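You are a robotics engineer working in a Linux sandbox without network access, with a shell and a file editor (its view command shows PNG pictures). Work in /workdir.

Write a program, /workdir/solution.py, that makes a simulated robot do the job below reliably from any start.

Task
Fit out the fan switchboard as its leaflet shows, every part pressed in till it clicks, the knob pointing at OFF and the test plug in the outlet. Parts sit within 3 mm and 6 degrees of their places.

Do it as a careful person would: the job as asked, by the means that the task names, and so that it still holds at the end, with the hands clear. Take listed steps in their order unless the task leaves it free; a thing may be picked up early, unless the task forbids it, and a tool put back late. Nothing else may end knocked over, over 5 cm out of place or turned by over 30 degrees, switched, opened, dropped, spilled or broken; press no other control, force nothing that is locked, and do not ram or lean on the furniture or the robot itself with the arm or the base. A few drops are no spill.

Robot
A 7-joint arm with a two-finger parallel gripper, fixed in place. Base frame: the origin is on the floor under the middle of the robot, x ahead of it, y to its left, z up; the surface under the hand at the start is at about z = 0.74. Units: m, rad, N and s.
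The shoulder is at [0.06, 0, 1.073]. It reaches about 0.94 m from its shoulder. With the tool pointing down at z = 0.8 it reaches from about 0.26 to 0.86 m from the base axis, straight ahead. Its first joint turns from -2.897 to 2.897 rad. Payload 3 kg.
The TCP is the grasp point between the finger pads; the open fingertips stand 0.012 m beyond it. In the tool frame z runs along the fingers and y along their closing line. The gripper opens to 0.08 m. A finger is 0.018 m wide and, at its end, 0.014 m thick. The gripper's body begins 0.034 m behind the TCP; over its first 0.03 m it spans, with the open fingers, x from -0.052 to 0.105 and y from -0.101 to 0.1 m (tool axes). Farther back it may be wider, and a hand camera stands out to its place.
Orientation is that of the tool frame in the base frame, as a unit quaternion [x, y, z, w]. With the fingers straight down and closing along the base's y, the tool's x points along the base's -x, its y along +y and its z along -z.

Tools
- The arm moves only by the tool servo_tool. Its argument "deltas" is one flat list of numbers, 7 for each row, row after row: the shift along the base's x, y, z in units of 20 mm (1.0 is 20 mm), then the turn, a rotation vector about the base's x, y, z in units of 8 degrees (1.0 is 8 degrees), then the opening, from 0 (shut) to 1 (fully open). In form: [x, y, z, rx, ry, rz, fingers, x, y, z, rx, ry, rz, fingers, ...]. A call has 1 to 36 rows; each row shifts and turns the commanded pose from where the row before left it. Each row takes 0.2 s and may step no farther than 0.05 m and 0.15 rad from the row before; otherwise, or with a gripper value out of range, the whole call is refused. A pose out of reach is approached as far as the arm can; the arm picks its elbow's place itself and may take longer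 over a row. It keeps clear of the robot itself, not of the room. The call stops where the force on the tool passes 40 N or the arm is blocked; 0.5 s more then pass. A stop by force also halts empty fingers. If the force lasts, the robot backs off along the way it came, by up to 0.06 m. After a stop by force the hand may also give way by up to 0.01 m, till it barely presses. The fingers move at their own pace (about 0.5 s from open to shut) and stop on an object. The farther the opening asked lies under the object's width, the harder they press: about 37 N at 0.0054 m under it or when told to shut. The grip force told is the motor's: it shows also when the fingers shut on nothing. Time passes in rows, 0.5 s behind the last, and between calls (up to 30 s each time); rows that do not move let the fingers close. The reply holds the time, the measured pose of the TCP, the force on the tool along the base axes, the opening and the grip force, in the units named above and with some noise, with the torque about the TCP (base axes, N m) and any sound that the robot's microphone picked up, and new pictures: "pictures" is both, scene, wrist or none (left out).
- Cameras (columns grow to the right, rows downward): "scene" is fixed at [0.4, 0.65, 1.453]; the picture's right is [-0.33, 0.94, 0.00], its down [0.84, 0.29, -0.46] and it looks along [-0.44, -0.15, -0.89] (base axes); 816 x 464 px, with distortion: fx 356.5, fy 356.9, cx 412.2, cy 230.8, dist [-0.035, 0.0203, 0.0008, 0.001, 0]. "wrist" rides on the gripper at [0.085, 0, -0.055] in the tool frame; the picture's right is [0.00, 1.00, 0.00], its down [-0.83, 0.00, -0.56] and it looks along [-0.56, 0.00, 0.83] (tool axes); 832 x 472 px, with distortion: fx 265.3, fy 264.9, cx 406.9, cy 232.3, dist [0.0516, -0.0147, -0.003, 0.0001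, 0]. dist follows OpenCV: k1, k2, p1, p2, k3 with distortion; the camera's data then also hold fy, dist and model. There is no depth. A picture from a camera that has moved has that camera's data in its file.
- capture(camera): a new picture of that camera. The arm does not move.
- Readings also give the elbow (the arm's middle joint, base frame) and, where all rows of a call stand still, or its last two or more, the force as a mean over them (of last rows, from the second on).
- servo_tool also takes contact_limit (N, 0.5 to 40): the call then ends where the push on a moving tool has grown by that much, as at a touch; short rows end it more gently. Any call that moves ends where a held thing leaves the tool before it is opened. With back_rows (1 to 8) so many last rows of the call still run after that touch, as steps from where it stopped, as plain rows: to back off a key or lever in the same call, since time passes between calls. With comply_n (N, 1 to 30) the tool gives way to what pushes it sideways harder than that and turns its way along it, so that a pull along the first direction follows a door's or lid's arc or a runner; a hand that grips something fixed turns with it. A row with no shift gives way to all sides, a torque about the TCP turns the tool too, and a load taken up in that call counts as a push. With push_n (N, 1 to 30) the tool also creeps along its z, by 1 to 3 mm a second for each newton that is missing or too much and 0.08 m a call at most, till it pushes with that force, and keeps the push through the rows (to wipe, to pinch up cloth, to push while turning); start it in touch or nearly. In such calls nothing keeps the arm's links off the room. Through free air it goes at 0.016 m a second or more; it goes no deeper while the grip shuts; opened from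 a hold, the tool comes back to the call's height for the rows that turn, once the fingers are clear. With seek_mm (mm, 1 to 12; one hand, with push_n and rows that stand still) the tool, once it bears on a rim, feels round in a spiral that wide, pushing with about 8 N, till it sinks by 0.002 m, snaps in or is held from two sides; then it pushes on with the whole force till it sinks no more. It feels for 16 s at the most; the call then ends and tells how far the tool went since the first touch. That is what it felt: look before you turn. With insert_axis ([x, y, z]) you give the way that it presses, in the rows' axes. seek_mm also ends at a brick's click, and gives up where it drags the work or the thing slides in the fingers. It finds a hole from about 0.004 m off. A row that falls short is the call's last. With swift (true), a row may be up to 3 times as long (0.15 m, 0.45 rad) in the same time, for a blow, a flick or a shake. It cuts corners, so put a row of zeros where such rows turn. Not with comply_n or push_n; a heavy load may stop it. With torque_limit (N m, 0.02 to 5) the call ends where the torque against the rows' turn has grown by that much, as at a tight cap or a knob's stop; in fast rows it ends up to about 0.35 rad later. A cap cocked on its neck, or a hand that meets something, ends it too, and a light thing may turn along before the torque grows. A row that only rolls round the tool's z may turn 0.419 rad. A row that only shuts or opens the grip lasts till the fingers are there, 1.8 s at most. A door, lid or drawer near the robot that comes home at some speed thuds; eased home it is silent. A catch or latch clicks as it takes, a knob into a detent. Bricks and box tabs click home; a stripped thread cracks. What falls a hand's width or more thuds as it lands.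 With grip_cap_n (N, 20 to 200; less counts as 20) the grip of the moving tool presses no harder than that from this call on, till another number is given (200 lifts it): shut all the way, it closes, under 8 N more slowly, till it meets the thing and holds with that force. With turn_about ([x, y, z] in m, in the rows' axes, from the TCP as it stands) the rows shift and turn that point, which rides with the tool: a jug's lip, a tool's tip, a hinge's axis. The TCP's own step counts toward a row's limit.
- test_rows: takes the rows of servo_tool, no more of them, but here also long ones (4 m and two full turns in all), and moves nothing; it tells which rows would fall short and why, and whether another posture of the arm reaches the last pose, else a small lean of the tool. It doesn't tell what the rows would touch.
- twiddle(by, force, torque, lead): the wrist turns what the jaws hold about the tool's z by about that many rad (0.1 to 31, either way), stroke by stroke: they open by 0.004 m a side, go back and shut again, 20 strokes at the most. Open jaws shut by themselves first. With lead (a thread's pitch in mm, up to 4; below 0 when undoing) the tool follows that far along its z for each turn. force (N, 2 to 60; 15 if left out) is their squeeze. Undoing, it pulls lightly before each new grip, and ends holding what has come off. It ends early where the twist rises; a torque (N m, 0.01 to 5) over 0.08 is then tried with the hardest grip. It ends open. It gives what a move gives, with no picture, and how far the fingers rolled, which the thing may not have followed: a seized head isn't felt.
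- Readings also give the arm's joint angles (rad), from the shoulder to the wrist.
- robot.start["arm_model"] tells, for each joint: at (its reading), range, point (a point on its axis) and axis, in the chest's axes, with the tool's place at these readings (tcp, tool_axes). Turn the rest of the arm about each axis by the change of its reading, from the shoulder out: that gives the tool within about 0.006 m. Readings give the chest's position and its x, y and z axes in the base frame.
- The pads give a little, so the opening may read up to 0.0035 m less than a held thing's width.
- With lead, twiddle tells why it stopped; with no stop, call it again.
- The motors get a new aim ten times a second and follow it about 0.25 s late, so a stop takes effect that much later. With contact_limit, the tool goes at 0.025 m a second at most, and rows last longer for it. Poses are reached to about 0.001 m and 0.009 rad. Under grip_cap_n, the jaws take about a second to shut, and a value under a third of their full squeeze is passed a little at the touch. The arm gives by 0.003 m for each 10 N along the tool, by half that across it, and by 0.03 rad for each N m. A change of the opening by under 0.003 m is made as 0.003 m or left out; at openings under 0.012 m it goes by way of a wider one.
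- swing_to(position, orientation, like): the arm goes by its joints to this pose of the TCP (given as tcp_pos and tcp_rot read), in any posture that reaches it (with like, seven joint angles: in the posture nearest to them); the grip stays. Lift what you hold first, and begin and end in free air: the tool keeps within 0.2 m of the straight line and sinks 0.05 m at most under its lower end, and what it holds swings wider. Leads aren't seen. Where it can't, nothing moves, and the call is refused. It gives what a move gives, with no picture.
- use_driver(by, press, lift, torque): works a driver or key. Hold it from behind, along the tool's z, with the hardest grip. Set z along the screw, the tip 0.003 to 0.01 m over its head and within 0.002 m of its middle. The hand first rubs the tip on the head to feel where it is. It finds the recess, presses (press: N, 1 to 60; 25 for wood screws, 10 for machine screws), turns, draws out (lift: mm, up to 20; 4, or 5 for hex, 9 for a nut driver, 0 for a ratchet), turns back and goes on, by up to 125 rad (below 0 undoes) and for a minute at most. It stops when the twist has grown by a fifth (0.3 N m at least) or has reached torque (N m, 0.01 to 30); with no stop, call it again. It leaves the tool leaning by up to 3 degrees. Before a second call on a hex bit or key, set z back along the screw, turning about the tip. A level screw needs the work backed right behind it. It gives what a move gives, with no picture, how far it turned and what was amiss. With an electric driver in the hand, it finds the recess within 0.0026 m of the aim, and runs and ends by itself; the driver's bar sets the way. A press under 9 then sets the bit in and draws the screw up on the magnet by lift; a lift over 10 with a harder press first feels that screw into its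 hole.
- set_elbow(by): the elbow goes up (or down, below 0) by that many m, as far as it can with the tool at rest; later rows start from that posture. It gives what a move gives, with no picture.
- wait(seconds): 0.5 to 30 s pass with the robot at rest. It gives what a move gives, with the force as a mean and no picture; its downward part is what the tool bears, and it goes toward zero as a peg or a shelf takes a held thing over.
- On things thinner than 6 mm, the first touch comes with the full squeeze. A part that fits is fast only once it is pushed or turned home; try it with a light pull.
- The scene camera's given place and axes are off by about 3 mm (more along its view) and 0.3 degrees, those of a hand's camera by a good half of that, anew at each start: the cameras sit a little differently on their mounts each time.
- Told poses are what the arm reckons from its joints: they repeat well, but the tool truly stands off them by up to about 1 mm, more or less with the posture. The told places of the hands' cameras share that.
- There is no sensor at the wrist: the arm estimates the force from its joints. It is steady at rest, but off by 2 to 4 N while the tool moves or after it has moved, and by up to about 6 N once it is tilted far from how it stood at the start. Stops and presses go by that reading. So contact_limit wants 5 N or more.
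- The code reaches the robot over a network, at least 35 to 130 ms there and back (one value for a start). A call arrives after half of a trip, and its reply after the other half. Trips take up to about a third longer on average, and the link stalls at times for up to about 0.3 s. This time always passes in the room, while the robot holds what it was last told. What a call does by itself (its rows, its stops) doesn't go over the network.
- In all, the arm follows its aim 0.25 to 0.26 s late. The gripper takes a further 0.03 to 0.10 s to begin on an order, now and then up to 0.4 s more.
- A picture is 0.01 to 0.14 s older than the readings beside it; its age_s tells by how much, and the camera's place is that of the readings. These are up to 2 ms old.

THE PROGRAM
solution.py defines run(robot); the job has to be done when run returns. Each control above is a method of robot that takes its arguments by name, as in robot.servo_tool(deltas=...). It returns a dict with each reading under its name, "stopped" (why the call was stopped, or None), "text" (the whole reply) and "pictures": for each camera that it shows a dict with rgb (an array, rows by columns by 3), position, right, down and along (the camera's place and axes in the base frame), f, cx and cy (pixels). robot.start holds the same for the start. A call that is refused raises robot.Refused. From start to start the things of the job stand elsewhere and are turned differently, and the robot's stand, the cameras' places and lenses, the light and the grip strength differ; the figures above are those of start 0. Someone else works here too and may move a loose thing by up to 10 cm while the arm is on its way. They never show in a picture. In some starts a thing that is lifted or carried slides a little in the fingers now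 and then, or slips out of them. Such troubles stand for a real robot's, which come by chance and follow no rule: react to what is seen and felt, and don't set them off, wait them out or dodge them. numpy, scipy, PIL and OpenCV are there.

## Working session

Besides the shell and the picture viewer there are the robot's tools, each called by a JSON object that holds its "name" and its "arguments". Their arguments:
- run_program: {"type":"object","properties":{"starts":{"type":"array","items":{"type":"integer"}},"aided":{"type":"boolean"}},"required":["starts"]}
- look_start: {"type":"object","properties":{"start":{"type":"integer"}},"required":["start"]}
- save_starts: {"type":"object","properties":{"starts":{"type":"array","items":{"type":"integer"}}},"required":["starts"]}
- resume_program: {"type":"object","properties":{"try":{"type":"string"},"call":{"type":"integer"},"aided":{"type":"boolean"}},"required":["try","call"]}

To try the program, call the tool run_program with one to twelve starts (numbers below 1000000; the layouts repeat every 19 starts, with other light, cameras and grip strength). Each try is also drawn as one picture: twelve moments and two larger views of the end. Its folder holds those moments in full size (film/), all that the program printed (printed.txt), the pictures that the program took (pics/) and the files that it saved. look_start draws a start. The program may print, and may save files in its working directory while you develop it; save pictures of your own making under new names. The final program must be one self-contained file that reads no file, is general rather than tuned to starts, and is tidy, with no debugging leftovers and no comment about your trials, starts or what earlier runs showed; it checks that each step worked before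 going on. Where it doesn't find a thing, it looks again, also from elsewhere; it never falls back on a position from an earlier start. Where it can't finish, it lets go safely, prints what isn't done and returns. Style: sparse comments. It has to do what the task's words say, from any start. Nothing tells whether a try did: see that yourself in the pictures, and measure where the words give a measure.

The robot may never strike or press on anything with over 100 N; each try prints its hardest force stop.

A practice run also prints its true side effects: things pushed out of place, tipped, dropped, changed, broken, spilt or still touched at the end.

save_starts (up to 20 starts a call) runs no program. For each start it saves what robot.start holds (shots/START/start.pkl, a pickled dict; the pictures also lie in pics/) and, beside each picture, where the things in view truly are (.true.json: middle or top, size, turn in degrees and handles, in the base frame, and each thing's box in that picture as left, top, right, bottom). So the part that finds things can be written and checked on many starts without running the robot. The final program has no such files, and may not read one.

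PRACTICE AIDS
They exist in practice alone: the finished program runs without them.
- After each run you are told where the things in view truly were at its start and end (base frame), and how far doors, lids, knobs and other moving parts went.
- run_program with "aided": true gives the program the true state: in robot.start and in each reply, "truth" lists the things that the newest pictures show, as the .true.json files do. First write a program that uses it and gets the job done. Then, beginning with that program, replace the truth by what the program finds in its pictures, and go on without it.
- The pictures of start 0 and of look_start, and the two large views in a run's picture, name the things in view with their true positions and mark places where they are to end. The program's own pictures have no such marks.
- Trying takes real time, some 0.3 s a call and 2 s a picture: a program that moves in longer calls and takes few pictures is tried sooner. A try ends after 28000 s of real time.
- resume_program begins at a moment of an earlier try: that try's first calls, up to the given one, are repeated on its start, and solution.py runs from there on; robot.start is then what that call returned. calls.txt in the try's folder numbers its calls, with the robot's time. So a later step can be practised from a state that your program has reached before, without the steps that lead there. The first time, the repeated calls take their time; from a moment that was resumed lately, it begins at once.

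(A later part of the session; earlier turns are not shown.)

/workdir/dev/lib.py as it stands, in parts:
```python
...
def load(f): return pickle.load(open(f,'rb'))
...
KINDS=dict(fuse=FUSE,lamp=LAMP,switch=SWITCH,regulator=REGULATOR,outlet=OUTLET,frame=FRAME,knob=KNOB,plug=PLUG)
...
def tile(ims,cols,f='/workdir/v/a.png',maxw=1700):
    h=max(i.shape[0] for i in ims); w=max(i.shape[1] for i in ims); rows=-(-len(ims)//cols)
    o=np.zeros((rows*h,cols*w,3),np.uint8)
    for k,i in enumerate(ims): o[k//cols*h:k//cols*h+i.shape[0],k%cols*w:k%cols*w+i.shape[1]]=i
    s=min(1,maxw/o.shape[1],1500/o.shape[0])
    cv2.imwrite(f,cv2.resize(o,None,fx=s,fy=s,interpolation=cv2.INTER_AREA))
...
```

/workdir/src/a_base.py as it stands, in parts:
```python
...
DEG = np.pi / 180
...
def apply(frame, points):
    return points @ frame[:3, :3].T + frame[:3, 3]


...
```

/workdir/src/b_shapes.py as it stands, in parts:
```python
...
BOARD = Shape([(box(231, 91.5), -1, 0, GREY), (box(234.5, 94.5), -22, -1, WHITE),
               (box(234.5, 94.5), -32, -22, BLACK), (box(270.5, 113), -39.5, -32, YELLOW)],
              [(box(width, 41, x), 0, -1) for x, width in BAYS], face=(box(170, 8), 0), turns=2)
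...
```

```bash
cd /workdir && cat src/c_vision.py && cat src/d_arm.py
```

```text
# ---------------------------------------------------------------- vision

# Ranges of hue in degrees, of strength and of lightness beside the mat, for each colour.
COLOURS = {MAT: ((112, 190), (0.12, 0.5), (-1.1, 9)),
           BLACK: ((-999, 999), (-1, 0.25), (-9, -0.35)),
           GREY: ((-999, 999), (-1, 0.15), (-0.85, 0.45)),
           WHITE: ((-999, 999), (-1, 0.15), (-0.1, 9)),
           RED: ((-20, 22), (0.18, 9), (-9, 9)),
           ORANGE: ((22, 58), (0.22, 9), (-9, 9)),
           YELLOW: ((50, 102), (0.1, 0.8), (-1.2, 9))}
CHANCE = np.random.default_rng(0)


def between(values, limits, softness):
    low, high = limits
    return np.clip(np.minimum(values - low, high - values) / softness + 0.5, 0, 1)


def sample(image, pixels, method=cv2.INTER_LINEAR):
    pixels = pixels.astype(np.float32)
    return cv2.remap(image, pixels[..., 0], pixels[..., 1], method, borderMode=cv2.BORDER_REPLICATE)


class View:
    """A picture of the hand's camera with the distortion taken out."""

    def __init__(self, picture, tool, opening, mount):
        self.told = pose(picture["position"], Rotation.from_matrix(
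            np.column_stack([picture[k] for k in ("right", "down", "along")])).as_rotvec())
        self.tool, self.mount = tool, mount
        self.lens = np.array([[picture["f"], 0, picture["cx"]],
                              [0, picture.get("fy", picture["f"]), picture["cy"]], [0, 0, 1]])
        rgb = np.asarray(picture["rgb"], np.float32)
        self.size = np.array(rgb.shape[1::-1])
        source = np.dstack(cv2.initUndistortRectifyMap(
            self.lens, np.array(picture.get("dist", [0.0] * 5)), None, self.lens,
            tuple(self.size), cv2.CV_32FC1))
        self.rgb = sample(rgb, source, cv2.INTER_CUBIC).clip(0, 255)
        self.tones = cv2.GaussianBlur(100 * np.log(self.rgb + 40), (0, 0), 0.5)
        self.inside = ((source > 3) & (source < self.size - 4)).all(-1)
        self.inside[-32:] = False
        self.fingers = [apply(tool, block) for block in finger_blocks(opening)]

    @property
    def camera(self):
        return self.told @ self.mount

    @property
    def eye(self):
        return self.camera[:3, 3]

    def pixels(self, seen):
        return (seen / np.maximum(seen[..., 2:], 1e-3)) @ self.lens[:2].T

    def project(self, points):
        return self.pixels(apply(inv(self.camera), points))

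    def cover(self, blocks, margin):
        mask = np.zeros(self.inside.shape, np.uint8)
        for block in blocks:
            outline = self.project(block).clip(-2000, 3000).round().astype(np.int32)
            cv2.fillConvexPoly(mask, cv2.convexHull(outline), 1)
        return cv2.dilate(mask, np.ones((2 * margin + 1,) * 2)) > 0

    @cached_property
    def usable(self):
        usable = self.inside & ~self.cover(self.fingers, 3 if self.mount[:3, 3].any() else 8)
        usable[[0, -1]] = usable[:, [0, -1]] = False
        return usable

    @cached_property
    def colours(self):
        """How well each pixel suits each colour. The green mat sets the white balance."""
        red, green, blue = cv2.split(np.log(cv2.GaussianBlur(self.rgb, (0, 0), 0.8) + 6))
        tints = np.dstack([red - green, blue - green, (red + green + blue) / 3])
        some = tints[self.usable][::11]
        greenness = np.minimum(-some[:, 0], 0.05 - some[:, 1])
        mat = np.median(some[greenness >= np.percentile(greenness, 94)], 0)
        for _ in range(3):
            mat = np.median(some[norm(some[:, :2] - mat[:2], axis=1) < 0.08], 0)
        warm, cool, lightness = cv2.split(tints - mat - np.float32([0.21, 0.13, 0]))
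        hue = (np.arctan2(-cool, warm) / DEG + 90) % 360 - 90
        strength = np.hypot(warm, cool)
        shares = np.dstack([between(hue, hues, 14) * between(strength, strengths, 0.08)
                            * between(lightness, lights, 0.6)
                            for hues, strengths, lights in COLOURS.values()])
        shares[..., 1:] -= shares[..., :1]
        return shares * self.usable[..., None]

    def cells(self, pixels):
        cells = (pixels + 0.5).clip(0, self.size - 1).astype(int)
        return cells[..., 1], cells[..., 0]

    def shows(self, points):
        return self.usable[self.cells(self.project(points))]

    def nearest_edges(self, pixels, across, reach):
        """How far across each point the best edge lies, and how sure it is."""
        steps = np.arange(-reach - 1, reach + 1.01, 0.25)
        line = pixels[:, None] + steps[:, None] * across[:, None]
        along = (across[:, ::-1] * [-1.3, 1.3])[:, None]
        profile = sum(sample(self.tones, line + k * along, cv2.INTER_CUBIC) for k in (-1, 0, 1)) / 3
        slope = norm(profile[:, 4:] - profile[:, :-4], axis=2)
        before, here, after, steps = slope[:, :-2], slope[:, 1:-1], slope[:, 2:], steps[3:-3]
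        merit = ((here >= before) & (here > after)) * np.sqrt(here) * np.exp(
            -0.5 * (steps / (0.6 * reach)) ** 2)
        best = np.arange(len(merit)), merit.argmax(1)
        bend = np.minimum((before - 2 * here + after)[best], -1e-6)
        offset = steps[best[1]] + 0.25 * np.clip((before - after)[best] / bend / 2, -0.5, 0.5)
        return offset, (merit[best] > 0) * np.clip((here[best] - 2) / 10, 0, 1)


def visible_edges(shape, place, view, others):
    points, along, first, second = shape.edges
    eye = apply(inv(place), view.eye)
    sight = unit(eye - points)
    facing, other_facing = (sight * first).sum(1), (sight * second).sum(1)
    rounded = ((first * second).sum(1) > 0.8) & (along[:, 2] != 0)
    seen = np.where(rounded, facing * other_facing < 0, np.maximum(facing, other_facing) > 0)
    seen &= view.shows(apply(place, points))
    for thing, where in [(shape, place), *others]:
        seen[seen] = ~thing.hides(apply(inv(where) @ place, points[seen]),
                                  apply(inv(where), view.eye))
    return points[seen], along[seen]


def match_edges(shape, views, model, spread, others=(), reaches=(4, 3, 2, 1.5, 1.2)):
    """Finds the amounts for which model(amounts), a place and a camera mount, fits the edges.

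    Also tells what share of the edges in view were found."""
    amounts, agreement = np.zeros(len(spread)), 0.0
    for reach in reaches:
        placings = [model(amounts + step) for step in np.vstack([0 * spread, np.diag(spread) / 100])]
        misses, slopes, weights = [], [], []
        for view in views:
            points, along = visible_edges(shape, placings[0][0], view, others)
            if not len(points):
                continue
            frames = [inv(view.told @ mount) @ place for place, mount in placings]
            pixels = np.array([view.pixels(apply(frame, points)) for frame in frames])
            along = unit(view.pixels(apply(frames[0], points + along * 1e-4)) - pixels[0])
            across = along[:, ::-1] * [-1, 1]
            miss, weight = view.nearest_edges(pixels[0], across, reach)
            misses.append(miss)
            weights.append(weight)
            slopes.append(100 * ((pixels[1:] - pixels[0]) * across).sum(2).T)
        if sum(map(len, misses)) < 15:
            return amounts, 0.0
        miss, slope, sure = map(np.concatenate, (misses, slopes, weights))
        step = np.zeros(len(spread))
        for _ in range(5):
            weighted = slope.T * sure / (1 + ((miss - slope @ step) / (0.3 * reach)) ** 2)
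            step = np.linalg.solve(weighted @ slope + np.eye(len(step)),
                                   weighted @ miss - amounts / spread)
        amounts = amounts + step * spread
        agreement = np.mean((sure > 0.2) & (np.abs(miss - slope @ step) < 0.6))
    return amounts, agreement


def leeway(shift, turn):
    return np.r_[np.broadcast_to(shift, 3) * MM, np.broadcast_to(turn, 3) * DEG]


def displaced(place, amounts, about):
    return about @ pose(amounts[..., :3], amounts[..., 3:]) @ inv(about) @ place


def fit(shape, place, views, spread, others=(), about=None, **options):
    """The place, within about that spread, at which the shape's edges fit the views."""
    about = pose(apply(place, shape.middle)) if about is None else about
    amounts, agreement = match_edges(
        shape, views, lambda a: (displaced(place, a, about), views[0].mount), spread, others,
        **options)
    return displaced(place, amounts, about), agreement


def colour_match(shape, places, views, every=1):
    """For each place: how much of the shape's skin shows its colour, and how much is in view."""
    points, normals, colours = (part[::every] for part in shape.skin)
    match, area = np.zeros((2, len(places)))
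    for view in views:
        frames = inv(view.camera) @ places
        sight = unit(frames[:, :3] @ np.r_[shape.middle, 1])
        facing = np.maximum(-np.einsum("ni,nij->nj", sight, frames[:, :3, :3]) @ normals.T, 0)
        image = (view.lens @ frames[:, :3]).astype(np.float32) @ np.float32(
            np.c_[points, np.ones(len(points))].T)
        cells = view.cells((image[:, :2] / np.maximum(image[:, 2:], 1e-3)).transpose(0, 2, 1))
        match += (facing * view.colours[(*cells, colours)]).sum(1)
        area += (facing * view.usable[cells]).sum(1)
    return match, area


def colour_around(shape, middles, views):
    """How much the shape's main colour goes on outside it."""
    ring = raised(disc(2.3 * shape.radius / MM), 0)
    total, count = 0, 1e-6
    for view in views:
        cells = view.cells(view.pixels(apply(inv(view.camera), middles)[:, None] + ring))
        total = total + view.colours[(*cells, shape.solids[0][3])].clip(0).sum(1)
        count = count + view.usable[cells].sum(1)
    return total / count


def climb(shape, places, views, spread, about=None, every=1, brood=20):
    """Moves each place by trial to where the colours match better."""
    for shrink in 0.72 ** np.arange(6):
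        amounts = CHANCE.normal(size=(len(places), brood, 6)) * spread * shrink
        amounts *= CHANCE.random(amounts.shape) < 0.6
        amounts[:, 0] = 0
        pivots = pose(places[:, :3] @ np.r_[shape.middle, 1])[:, None] if about is None else about
        trials = displaced(places[:, None], amounts, pivots)
        match = colour_match(shape, trials.reshape(-1, 4, 4), views, every)[0].reshape(-1, brood)
        places = trials[np.arange(len(places)), match.argmax(1)]
    return places


def read_marks(shape, place, views, others=()):
    """The place turned about its z to suit the marks on its face, and how well they suit."""
    if shape.turns == 1:
        return place, 0.0
    points, tones = shape.pattern
    places = place @ pose(turn=Z * np.linspace(0, 2 * np.pi, shape.turns, endpoint=False)[:, None])
    marked = points @ places[:, :3, :3].transpose(0, 2, 1) + places[:, None, :3, 3]
    likeness, weights = np.zeros(shape.turns), 1e-6
    for view in views:
        sight = view.eye - marked[0].mean(0)
        seen = view.shows(marked[0])
        for thing, where in others:
            seen &= ~thing.hides(apply(inv(where), marked[0]), apply(inv(where), view.eye))
        weight = sight @ place[:3, 2] / norm(sight) ** 3
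        if seen.mean() > 0.9 and unit(sight) @ place[:3, 2] > 0.25:
            green = sample(view.tones[..., 1], view.project(marked))
            green = unit(green - green.mean(1, keepdims=True))
            likeness += green @ unit(tones - tones.mean()) * weight
            weights += weight
    return places[likeness.argmax()], likeness.max() / weights


@dataclass
class Sighting:
    place: np.ndarray
    edges: float
    colour: float
    marks: float

    @property
    def merit(self):
        return self.edges + self.colour + 0.4 * (self.marks - 0.3) * (self.marks != 0)


def settle(shape, place, views, spread, others=(), about=None):
    """Fits the shape from a nearby place and tells how well it suits."""
    place, _ = fit(shape, place, views, spread, others, about)
    turned, marks = read_marks(shape, place, views, others)
    place, edges = fit(shape, turned, views, spread / 2, others, about, reaches=(2, 1.5, 1.2))
    match, area = colour_match(shape, place[None], views)
    return Sighting(place, edges, match[0] / (area[0] + 3), marks)


def best_views(views, points, count):
    def worth(view):
        sight = view.eye - points.mean(0)
        return view.shows(points).mean() ** 2 * sight[2] / norm(sight) ** 2
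    return sorted(views, key=worth, reverse=True)[:count]


def distinct(items, alike, count):
    kept = []
    for item in items:
        if len(kept) < count and not any(alike(item, other) for other in kept):
            kept.append(item)
    return kept


SIDES = pose(turn=np.array([0 * X, X, -X, Y, -Y, 2 * X]) * np.pi / 2)


def set_on(shape, turns, spots):
    """Places with those turns at which the shape stands on the spots."""
    places = turns.copy()
    places[:, :3, 3] = spots - turns[:, :3, :3] @ shape.middle * [1, 1, 0]
    places[:, 2, 3] -= (turns[:, 2, :3] @ shape.corners.T).min(1)
    return places


def likely_spots(shape, spots, views, sides, count):
    turns = pose(turn=Z * CHANCE.uniform(0, 2 * np.pi, (len(spots), 1)))
    places = set_on(shape, turns @ sides[CHANCE.integers(-8, len(sides), len(spots)).clip(0)], spots)
    picks = np.arange(len(spots))
    for apart, keep in ((0.012, 50), (min(1.3 * shape.radius, 0.05), count)):
        if len(picks) < len(spots):
            places[picks] = climb(shape, places[picks], views, leeway([6, 6, 0], [0, 0, 20]), every=4)
        middles = places[:, :3] @ np.r_[shape.middle, 1]
        match, area = colour_match(shape, places[picks], views, every=4)
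        promise = match / (area + area.max() / 5) - colour_around(shape, middles[picks], views)
        order = np.argsort(-promise)[:500]
        picks = distinct(picks[order[promise[order] > promise.max() - 0.45]],
                         lambda i, j: norm(middles[i] - middles[j]) < apart, keep)
        picks = np.array(picks)
    return np.c_[middles[picks, :2], spots[picks, 2]]


def search(shape, spots, views, others=(), sides=SIDES, tries=4):
    """Looks for the shape on any of the spots, with any of those sides up; the best come first."""
    turns = (pose(turn=Z * np.arange(12)[:, None] * 30 * DEG)[:, None] @ sides).reshape(-1, 4, 4)
    step = leeway([4, 4, 2], [5, 5, 12] if len(sides) > 1 else [0, 0, 12])
    found = []
    for spot in likely_spots(shape, spots, views, sides, tries):
        near = best_views(views, spot + shape.corners - shape.middle * [1, 1, 0], 4)
        starts = climb(shape, set_on(shape, turns, spot), near, step, every=3)
        match = colour_match(shape, starts, near)[0]
        starts = starts[np.argsort(-match - 0.1 * np.abs(match) * (starts[:, 2, 2] > 0.9))[:12]]
        rough = [fit(shape, start, near[:3], leeway(3, 6), reaches=(6, 4, 2.5, 1.5))
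                 for start in starts]
        rough.sort(key=lambda pair: -pair[1] - 0.1 * pair[0][2, 2])
        found += [settle(shape, start, near, leeway(3, 6), others) for start, _ in rough[:3]]
    return sorted(found, key=lambda sighting: -sighting.merit)


# ---------------------------------------------------------------- arm

def heading_and_lean(tool):
    """The heading is unwound so that turning between two of them stays in the wrist's range."""
    lean = swing(-Z, tool[:3, 2])
    ahead = pose(turn=-lean)[:3, :3] @ -tool[:3, 0]
    middle = np.arctan2(tool[1, 3], tool[0, 3]) + 45 * DEG
    heading = middle + (np.arctan2(ahead[1], ahead[0]) - middle + np.pi) % (2 * np.pi) - np.pi
    return heading, pose(turn=-Z * heading)[:3, :3] @ lean


def wrist_turn(tool):
    """How far the wrist is turned from the middle of its range."""
    return abs(heading_and_lean(tool)[0] - np.arctan2(tool[1, 3], tool[0, 3]) - 45 * DEG)


def way_between(start, end, step=0.035, twist=0.14):
    (h0, l0), (h1, l1) = heading_and_lean(start), heading_and_lean(end)
    turn = turn_between(start, end)
    shift = end[:3, 3] - start[:3, 3]
    direct = norm(turn) < 0.1
    angle = norm(turn) if direct else abs(h1 - h0) + norm(l1 - l0)
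    count = int(max(1, np.ceil(norm(shift) / step), np.ceil(angle / twist)))
    shares = np.arange(1, count + 1) / count
    if direct:
        return [nudged(start, shift * s, turn * s) for s in shares]
    return [pose(start[:3, 3] + shift * s, Z * (h0 + (h1 - h0) * s))
            @ pose(turn=l0 + (l1 - l0) * s) @ DOWN for s in shares]


def way_through(stops, **steps):
    return [frame for start, end in zip(stops, stops[1:]) if not np.allclose(start, end, atol=1e-5)
            for frame in way_between(start, end, **steps)]


class Arm:
    def __init__(self, robot):
        self.robot = robot
        self.state = robot.start
        self.aim = self.tool
        self.gap = self.opening
        self.clicks = 0

    @property
    def tool(self):
        return pose(self.state["tcp_pos"], Rotation.from_quat(self.state["tcp_rot"]).as_rotvec())

    @property
    def opening(self):
        return self.state["opening"]

    @property
    def force(self):
        return np.array(self.state["ft_force"])

    def rows(self, way):
        return [float(value) for start, end in zip([self.aim, *way], way) for value in (
            *(end[:3, 3] - start[:3, 3]) / 0.02, *turn_between(start, end) / (8 * DEG),
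            min(self.gap / 0.08, 1))]

    def follow(self, way, **options):
        """Runs through the poses and tells whether it got to the last."""
        for first in range(0, len(way), 36):
            piece = way[first:first + 36]
            self.state = self.robot.servo_tool(deltas=self.rows(piece), **options)
            self.aim = piece[-1]
            self.clicks += any(line.startswith("heard") and ("snap" in line or "click" in line)
                               for line in self.state["text"].splitlines())
            if self.state["stopped"] or "push_n" in options:
                self.aim = self.tool
            if self.state["stopped"]:
                return False
        return True

    def move(self, goal, step=0.035, **options):
        return self.follow(way_between(self.aim, goal, step), **options)

    def shift(self, by, **options):
        return self.move(nudged(self.aim, by), **options)

    def steer(self, goal, tries=4):
        """Works off what the joints' friction leaves of the way to the goal."""
        for _ in range(tries):
            shift, turn = goal[:3, 3] - self.tool[:3, 3], turn_between(self.tool, goal)
            if norm(shift) < 0.25 * MM and norm(turn) < 0.15 * DEG:
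                break
            if not self.move(nudged(self.aim, shift, turn)):
                return False
        return True

    def set_gap(self, gap):
        self.gap = gap
        self.follow([self.aim])

    def reaches(self, stops):
        reply = self.robot.test_rows(deltas=self.rows(way_through([self.aim, *stops], step=0.5,
                                                                  twist=0.8)))
        return reply
```

```bash
cd /workdir && cat dev/build.py dev/lib.py dev/tsearch.py dev/tboard.py
```

```text
import glob,sys
s=''.join(open(f).read() for f in sorted(glob.glob('/workdir/src/[a-z]_*.py')))
mode=sys.argv[1] if len(sys.argv)>1 else 'hooks'
if mode!='final':
    s+='\n\nOPT=dict('+','.join(sys.argv[2:])+')\n'+open(f'/workdir/dev/{mode}.py').read()
open('/workdir/solution.py','w').write(s)
import glob,pickle,time,sys
for _f in sorted(glob.glob('/workdir/src/[a-z]_*.py')): exec(compile(open(_f).read(),_f,'exec'))
np.set_printoptions(precision=2,suppress=True,linewidth=170)
def load(f): return pickle.load(open(f,'rb'))
def mkview(f,mount=np.eye(4)):
    p=load(f); tool=p['tool'] if 'tool' in p else None
    if tool is None: tool=np.eye(4); tool[:3,:3]=p['R']; tool[:3,3]=p['tcp']
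    v=View(p,tool,p['opening'],mount); v.truth=p.get('truth') or []; v.name=f.split('/')[-1]; return v
KINDS=dict(fuse=FUSE,lamp=LAMP,switch=SWITCH,regulator=REGULATOR,outlet=OUTLET,frame=FRAME,knob=KNOB,plug=PLUG)
def truths(views):
    out=[]
    for v in views:
        for t in v.truth:
            k=[k for k in KINDS if k in t['name'] and 'leaflet' not in t['name']]
            if k and not any(o[0]==k[0] and norm(np.array(o[1]['centre'])-t['centre'])<.005 for o in out): out.append((k[0],t))
    return out
def draw(shape,place,view,z=4,pad=12,others=()):
    pts,_=visible_edges(shape,place,view,others)
    c=view.project(apply(place,shape.corners)); lo=np.clip(c.min(0).astype(int)-pad,0,view.size-9); hi=np.clip(c.max(0).astype(int)+pad,lo+8,view.size)
    im=cv2.resize(view.rgb[lo[1]:hi[1],lo[0]:hi[0],::-1].astype(np.uint8),None,fx=z,fy=z,interpolation=cv2.INTER_CUBIC)
    for u in (view.project(apply(place,pts))-lo+.5)*z-.5: cv2.circle(im,(int(u[0]*16),int(u[1]*16)),14,(255,0,255),-1,cv2.LINE_AA,4)
    return im[::-1,::-1]
def tile(ims,cols,f='/workdir/v/a.png',maxw=1700):
    h=max(i.shape[0] for i in ims); w=max(i.shape[1] for i in ims); rows=-(-len(ims)//cols)
    o=np.zeros((rows*h,cols*w,3),np.uint8)
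    for k,i in enumerate(ims): o[k//cols*h:k//cols*h+i.shape[0],k%cols*w:k%cols*w+i.shape[1]]=i
    s=min(1,maxw/o.shape[1],1500/o.shape[0])
    cv2.imwrite(f,cv2.resize(o,None,fx=s,fy=s,interpolation=cv2.INTER_AREA))
def err(a,b):
    d=inv(b)@a; return np.r_[d[:3,3]/MM,Rotation.from_matrix(d[:3,:3]).as_rotvec()/DEG]
from lib import *
lab=load('label.pkl')
def sym(k,e):
    if k in('fuse','lamp','switch','frame') and abs(e[5])>90: return True
for n in map(int,sys.argv[1:]):
    B,E,things=lab[n]
    vs=[mkview(f'../data/{n}/{k}.pkl',E) for k in ['s1','s2','s3','s4','s5','s6','plug0']]
    spots=apply(B,grid(spaced(-.33,.27,.006),spaced(-.24,.22,.006),[-.0395]).reshape(-1,3))
    loc=apply(inv(B),spots); spots=spots[~((abs(loc[:,0])<.125)&(abs(loc[:,1])<.055))]
    green=sum(v.colours[(*v.cells(v.project(spots)),MAT)]>.5 for v in vs)>1
    spots=spots[within(wrapped(spots[green,:2]),spots[:,:2])]
    t0=time.time(); line=f'{n}: '
    for k,s in KINDS.items():
        f=search(s,spots,vs,[(BOARD,B)],sides=SIDES[:1] if k=='frame' else SIDES)
        tr=[P for kk,P in things if kk==k]
        def ok(x):
            for P in tr:
                for Q in ([P,P@pose(turn=Z*np.pi)] if k in('fuse','lamp','switch','frame') else [P]):
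                    e=err(x.place,Q)
                    if norm(e[:3])<2 and norm(e[3:])<6: return id(P)
        good=[max([x for x in f if ok(x)==id(P)],key=lambda x:x.merit,default=None) for P in tr]
        near=[x.merit for x in f if not ok(x) and any(norm(x.place[:3,3]-P[:3,3])<.045 for P in tr)]
        far=[x.merit for x in f if not any(norm(x.place[:3,3]-P[:3,3])<.045 for P in tr)]
        line+=f"{k[:4]} "+'/'.join('MISS' if g is None else f'{g.edges:.2f}+{g.colour:.2f}{f"+{g.marks:.1f}" if g.marks else ""}' for g in good)+f" ({max(near,default=0):.2f},{max(far,default=0):.2f}){'!!' if f and not ok(f[0]) else ''} "
    print(line,f'{time.time()-t0:.0f}s',flush=True)
from lib import *
lab=load('label.pkl')
for n in range(19):
    B,E,things=lab[n]; t0=time.time()
    vs=[mkview(f'../data/{n}/s0.pkl')]
    spots=grid(spaced(-.9,.9,.008),spaced(-.9,.9,.008),[TABLE]).reshape(-1,3)
    spots=spots[(abs(norm(spots[:,:2],axis=1)-.58)<.3)]
    green=sum(v.colours[(*v.cells(v.project(spots)),MAT)]>.5 for v in vs)>0
    spots=spots[within(wrapped(spots[green,:2]),spots[:,:2])]
    f=search(BOARD,spots,vs,sides=SIDES[:1],tries=3)
    print(n,len(spots),[f'{x.edges:.2f}+{x.colour:.2f}+{x.marks:.2f}' for x in f[:2]],err(f[0].place,B).round(1),f'{f[-1].merit:.2f} {time.time()-t0:.1f}s')
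```

View /workdir/start0/pics/000_scene.png

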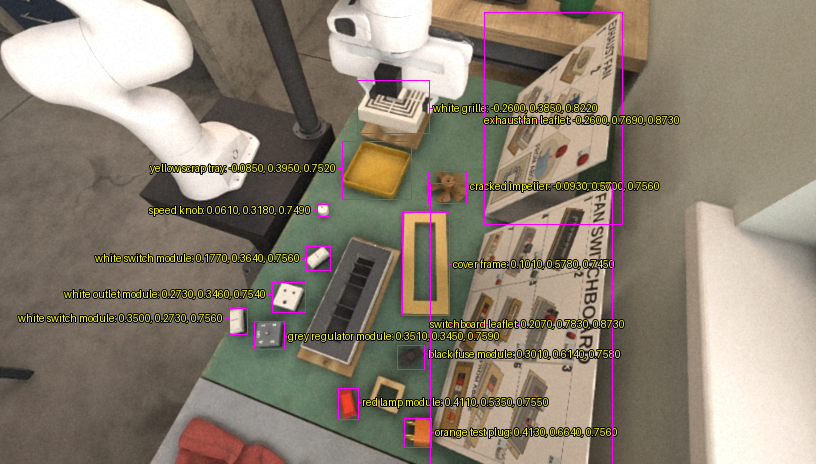

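```bash
cd /workdir/dev && export OMP_NUM_THREADS=1 && (python3 tsearch.py 0 1 2 3 4 5 6 7 8 9 > /tmp/ts0.txt 2>&1 &) ; (python3 tsearch.py 10 11 12 13 14 15 16 17 18 > /tmp/ts1.txt 2>&1 &) ; cat > plan.py <<'E'
from lib import *
import json
lab=load('label.pkl')
ims=[]
for n in range(19):
    B,E,things=lab[n]
    im=np.full((470,640,3),255,np.uint8)
    def px(p):
        q=apply(inv(B),p); return np.c_[(q[:,0]+.40)*900,(.27-q[:,1])*900].round().astype(np.int32)
    for k,P in [('board',B)]+things:
        s=BOARD if k=='board' else KINDS[k]
        for b in s.blocks: cv2.polylines(im,[cv2.convexHull(px(apply(P,b)))],True,(0,0,0),1)
        cv2.putText(im,k[:3],tuple(int(x) for x in px(P[None,:3,3])[0]),0,.45,(0,0,255),1)
        a=px(apply(P,np.array([[0,0,0],[0,.03,0]]))); cv2.line(im,tuple(map(int,a[0])),tuple(map(int,a[1])),(255,0,0),1)
    vs=[load(f'../data/{n}/{k}.pkl') for k in ['s0','s1','s2','s3','s4','s5','s6','s7']]
    seen=set()
    for v in vs:
        for t in v['truth']:
            if t['name'] in seen or any(k in t['name'] for k in KINDS) and 'leaflet' not in t['name']: continue
            seen.add(t['name']); c=px(np.array([t['centre']]))[0]
            cv2.circle(im,tuple(map(int,c)),4,(0,150,0),-1); cv2.putText(im,t['name'][:14],tuple(map(int,c)),0,.4,(0,150,0),1)
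    o=px(np.zeros((1,3)))[0]; c=px(B[None,:3,3])[0]; cv2.line(im,tuple(map(int,o)),tuple(map(int,c)),(200,200,0),1)
    cv2.putText(im,f'{n} yaw {np.arctan2(B[1,0],B[0,0])/DEG:.0f} r {norm(B[:2,3]):.2f}',(5,20),0,.7,(0,0,0),2)
    cv2.rectangle(im,(0,0),(639,469),(128,128,128))
    ims.append(im)
tile(ims[:9],3,'/workdir/v/a.png',1920); tile(ims[9:18],3,'/workdir/v/b.png',1920)
E
python3 plan.py
```

```text
(no output)
```

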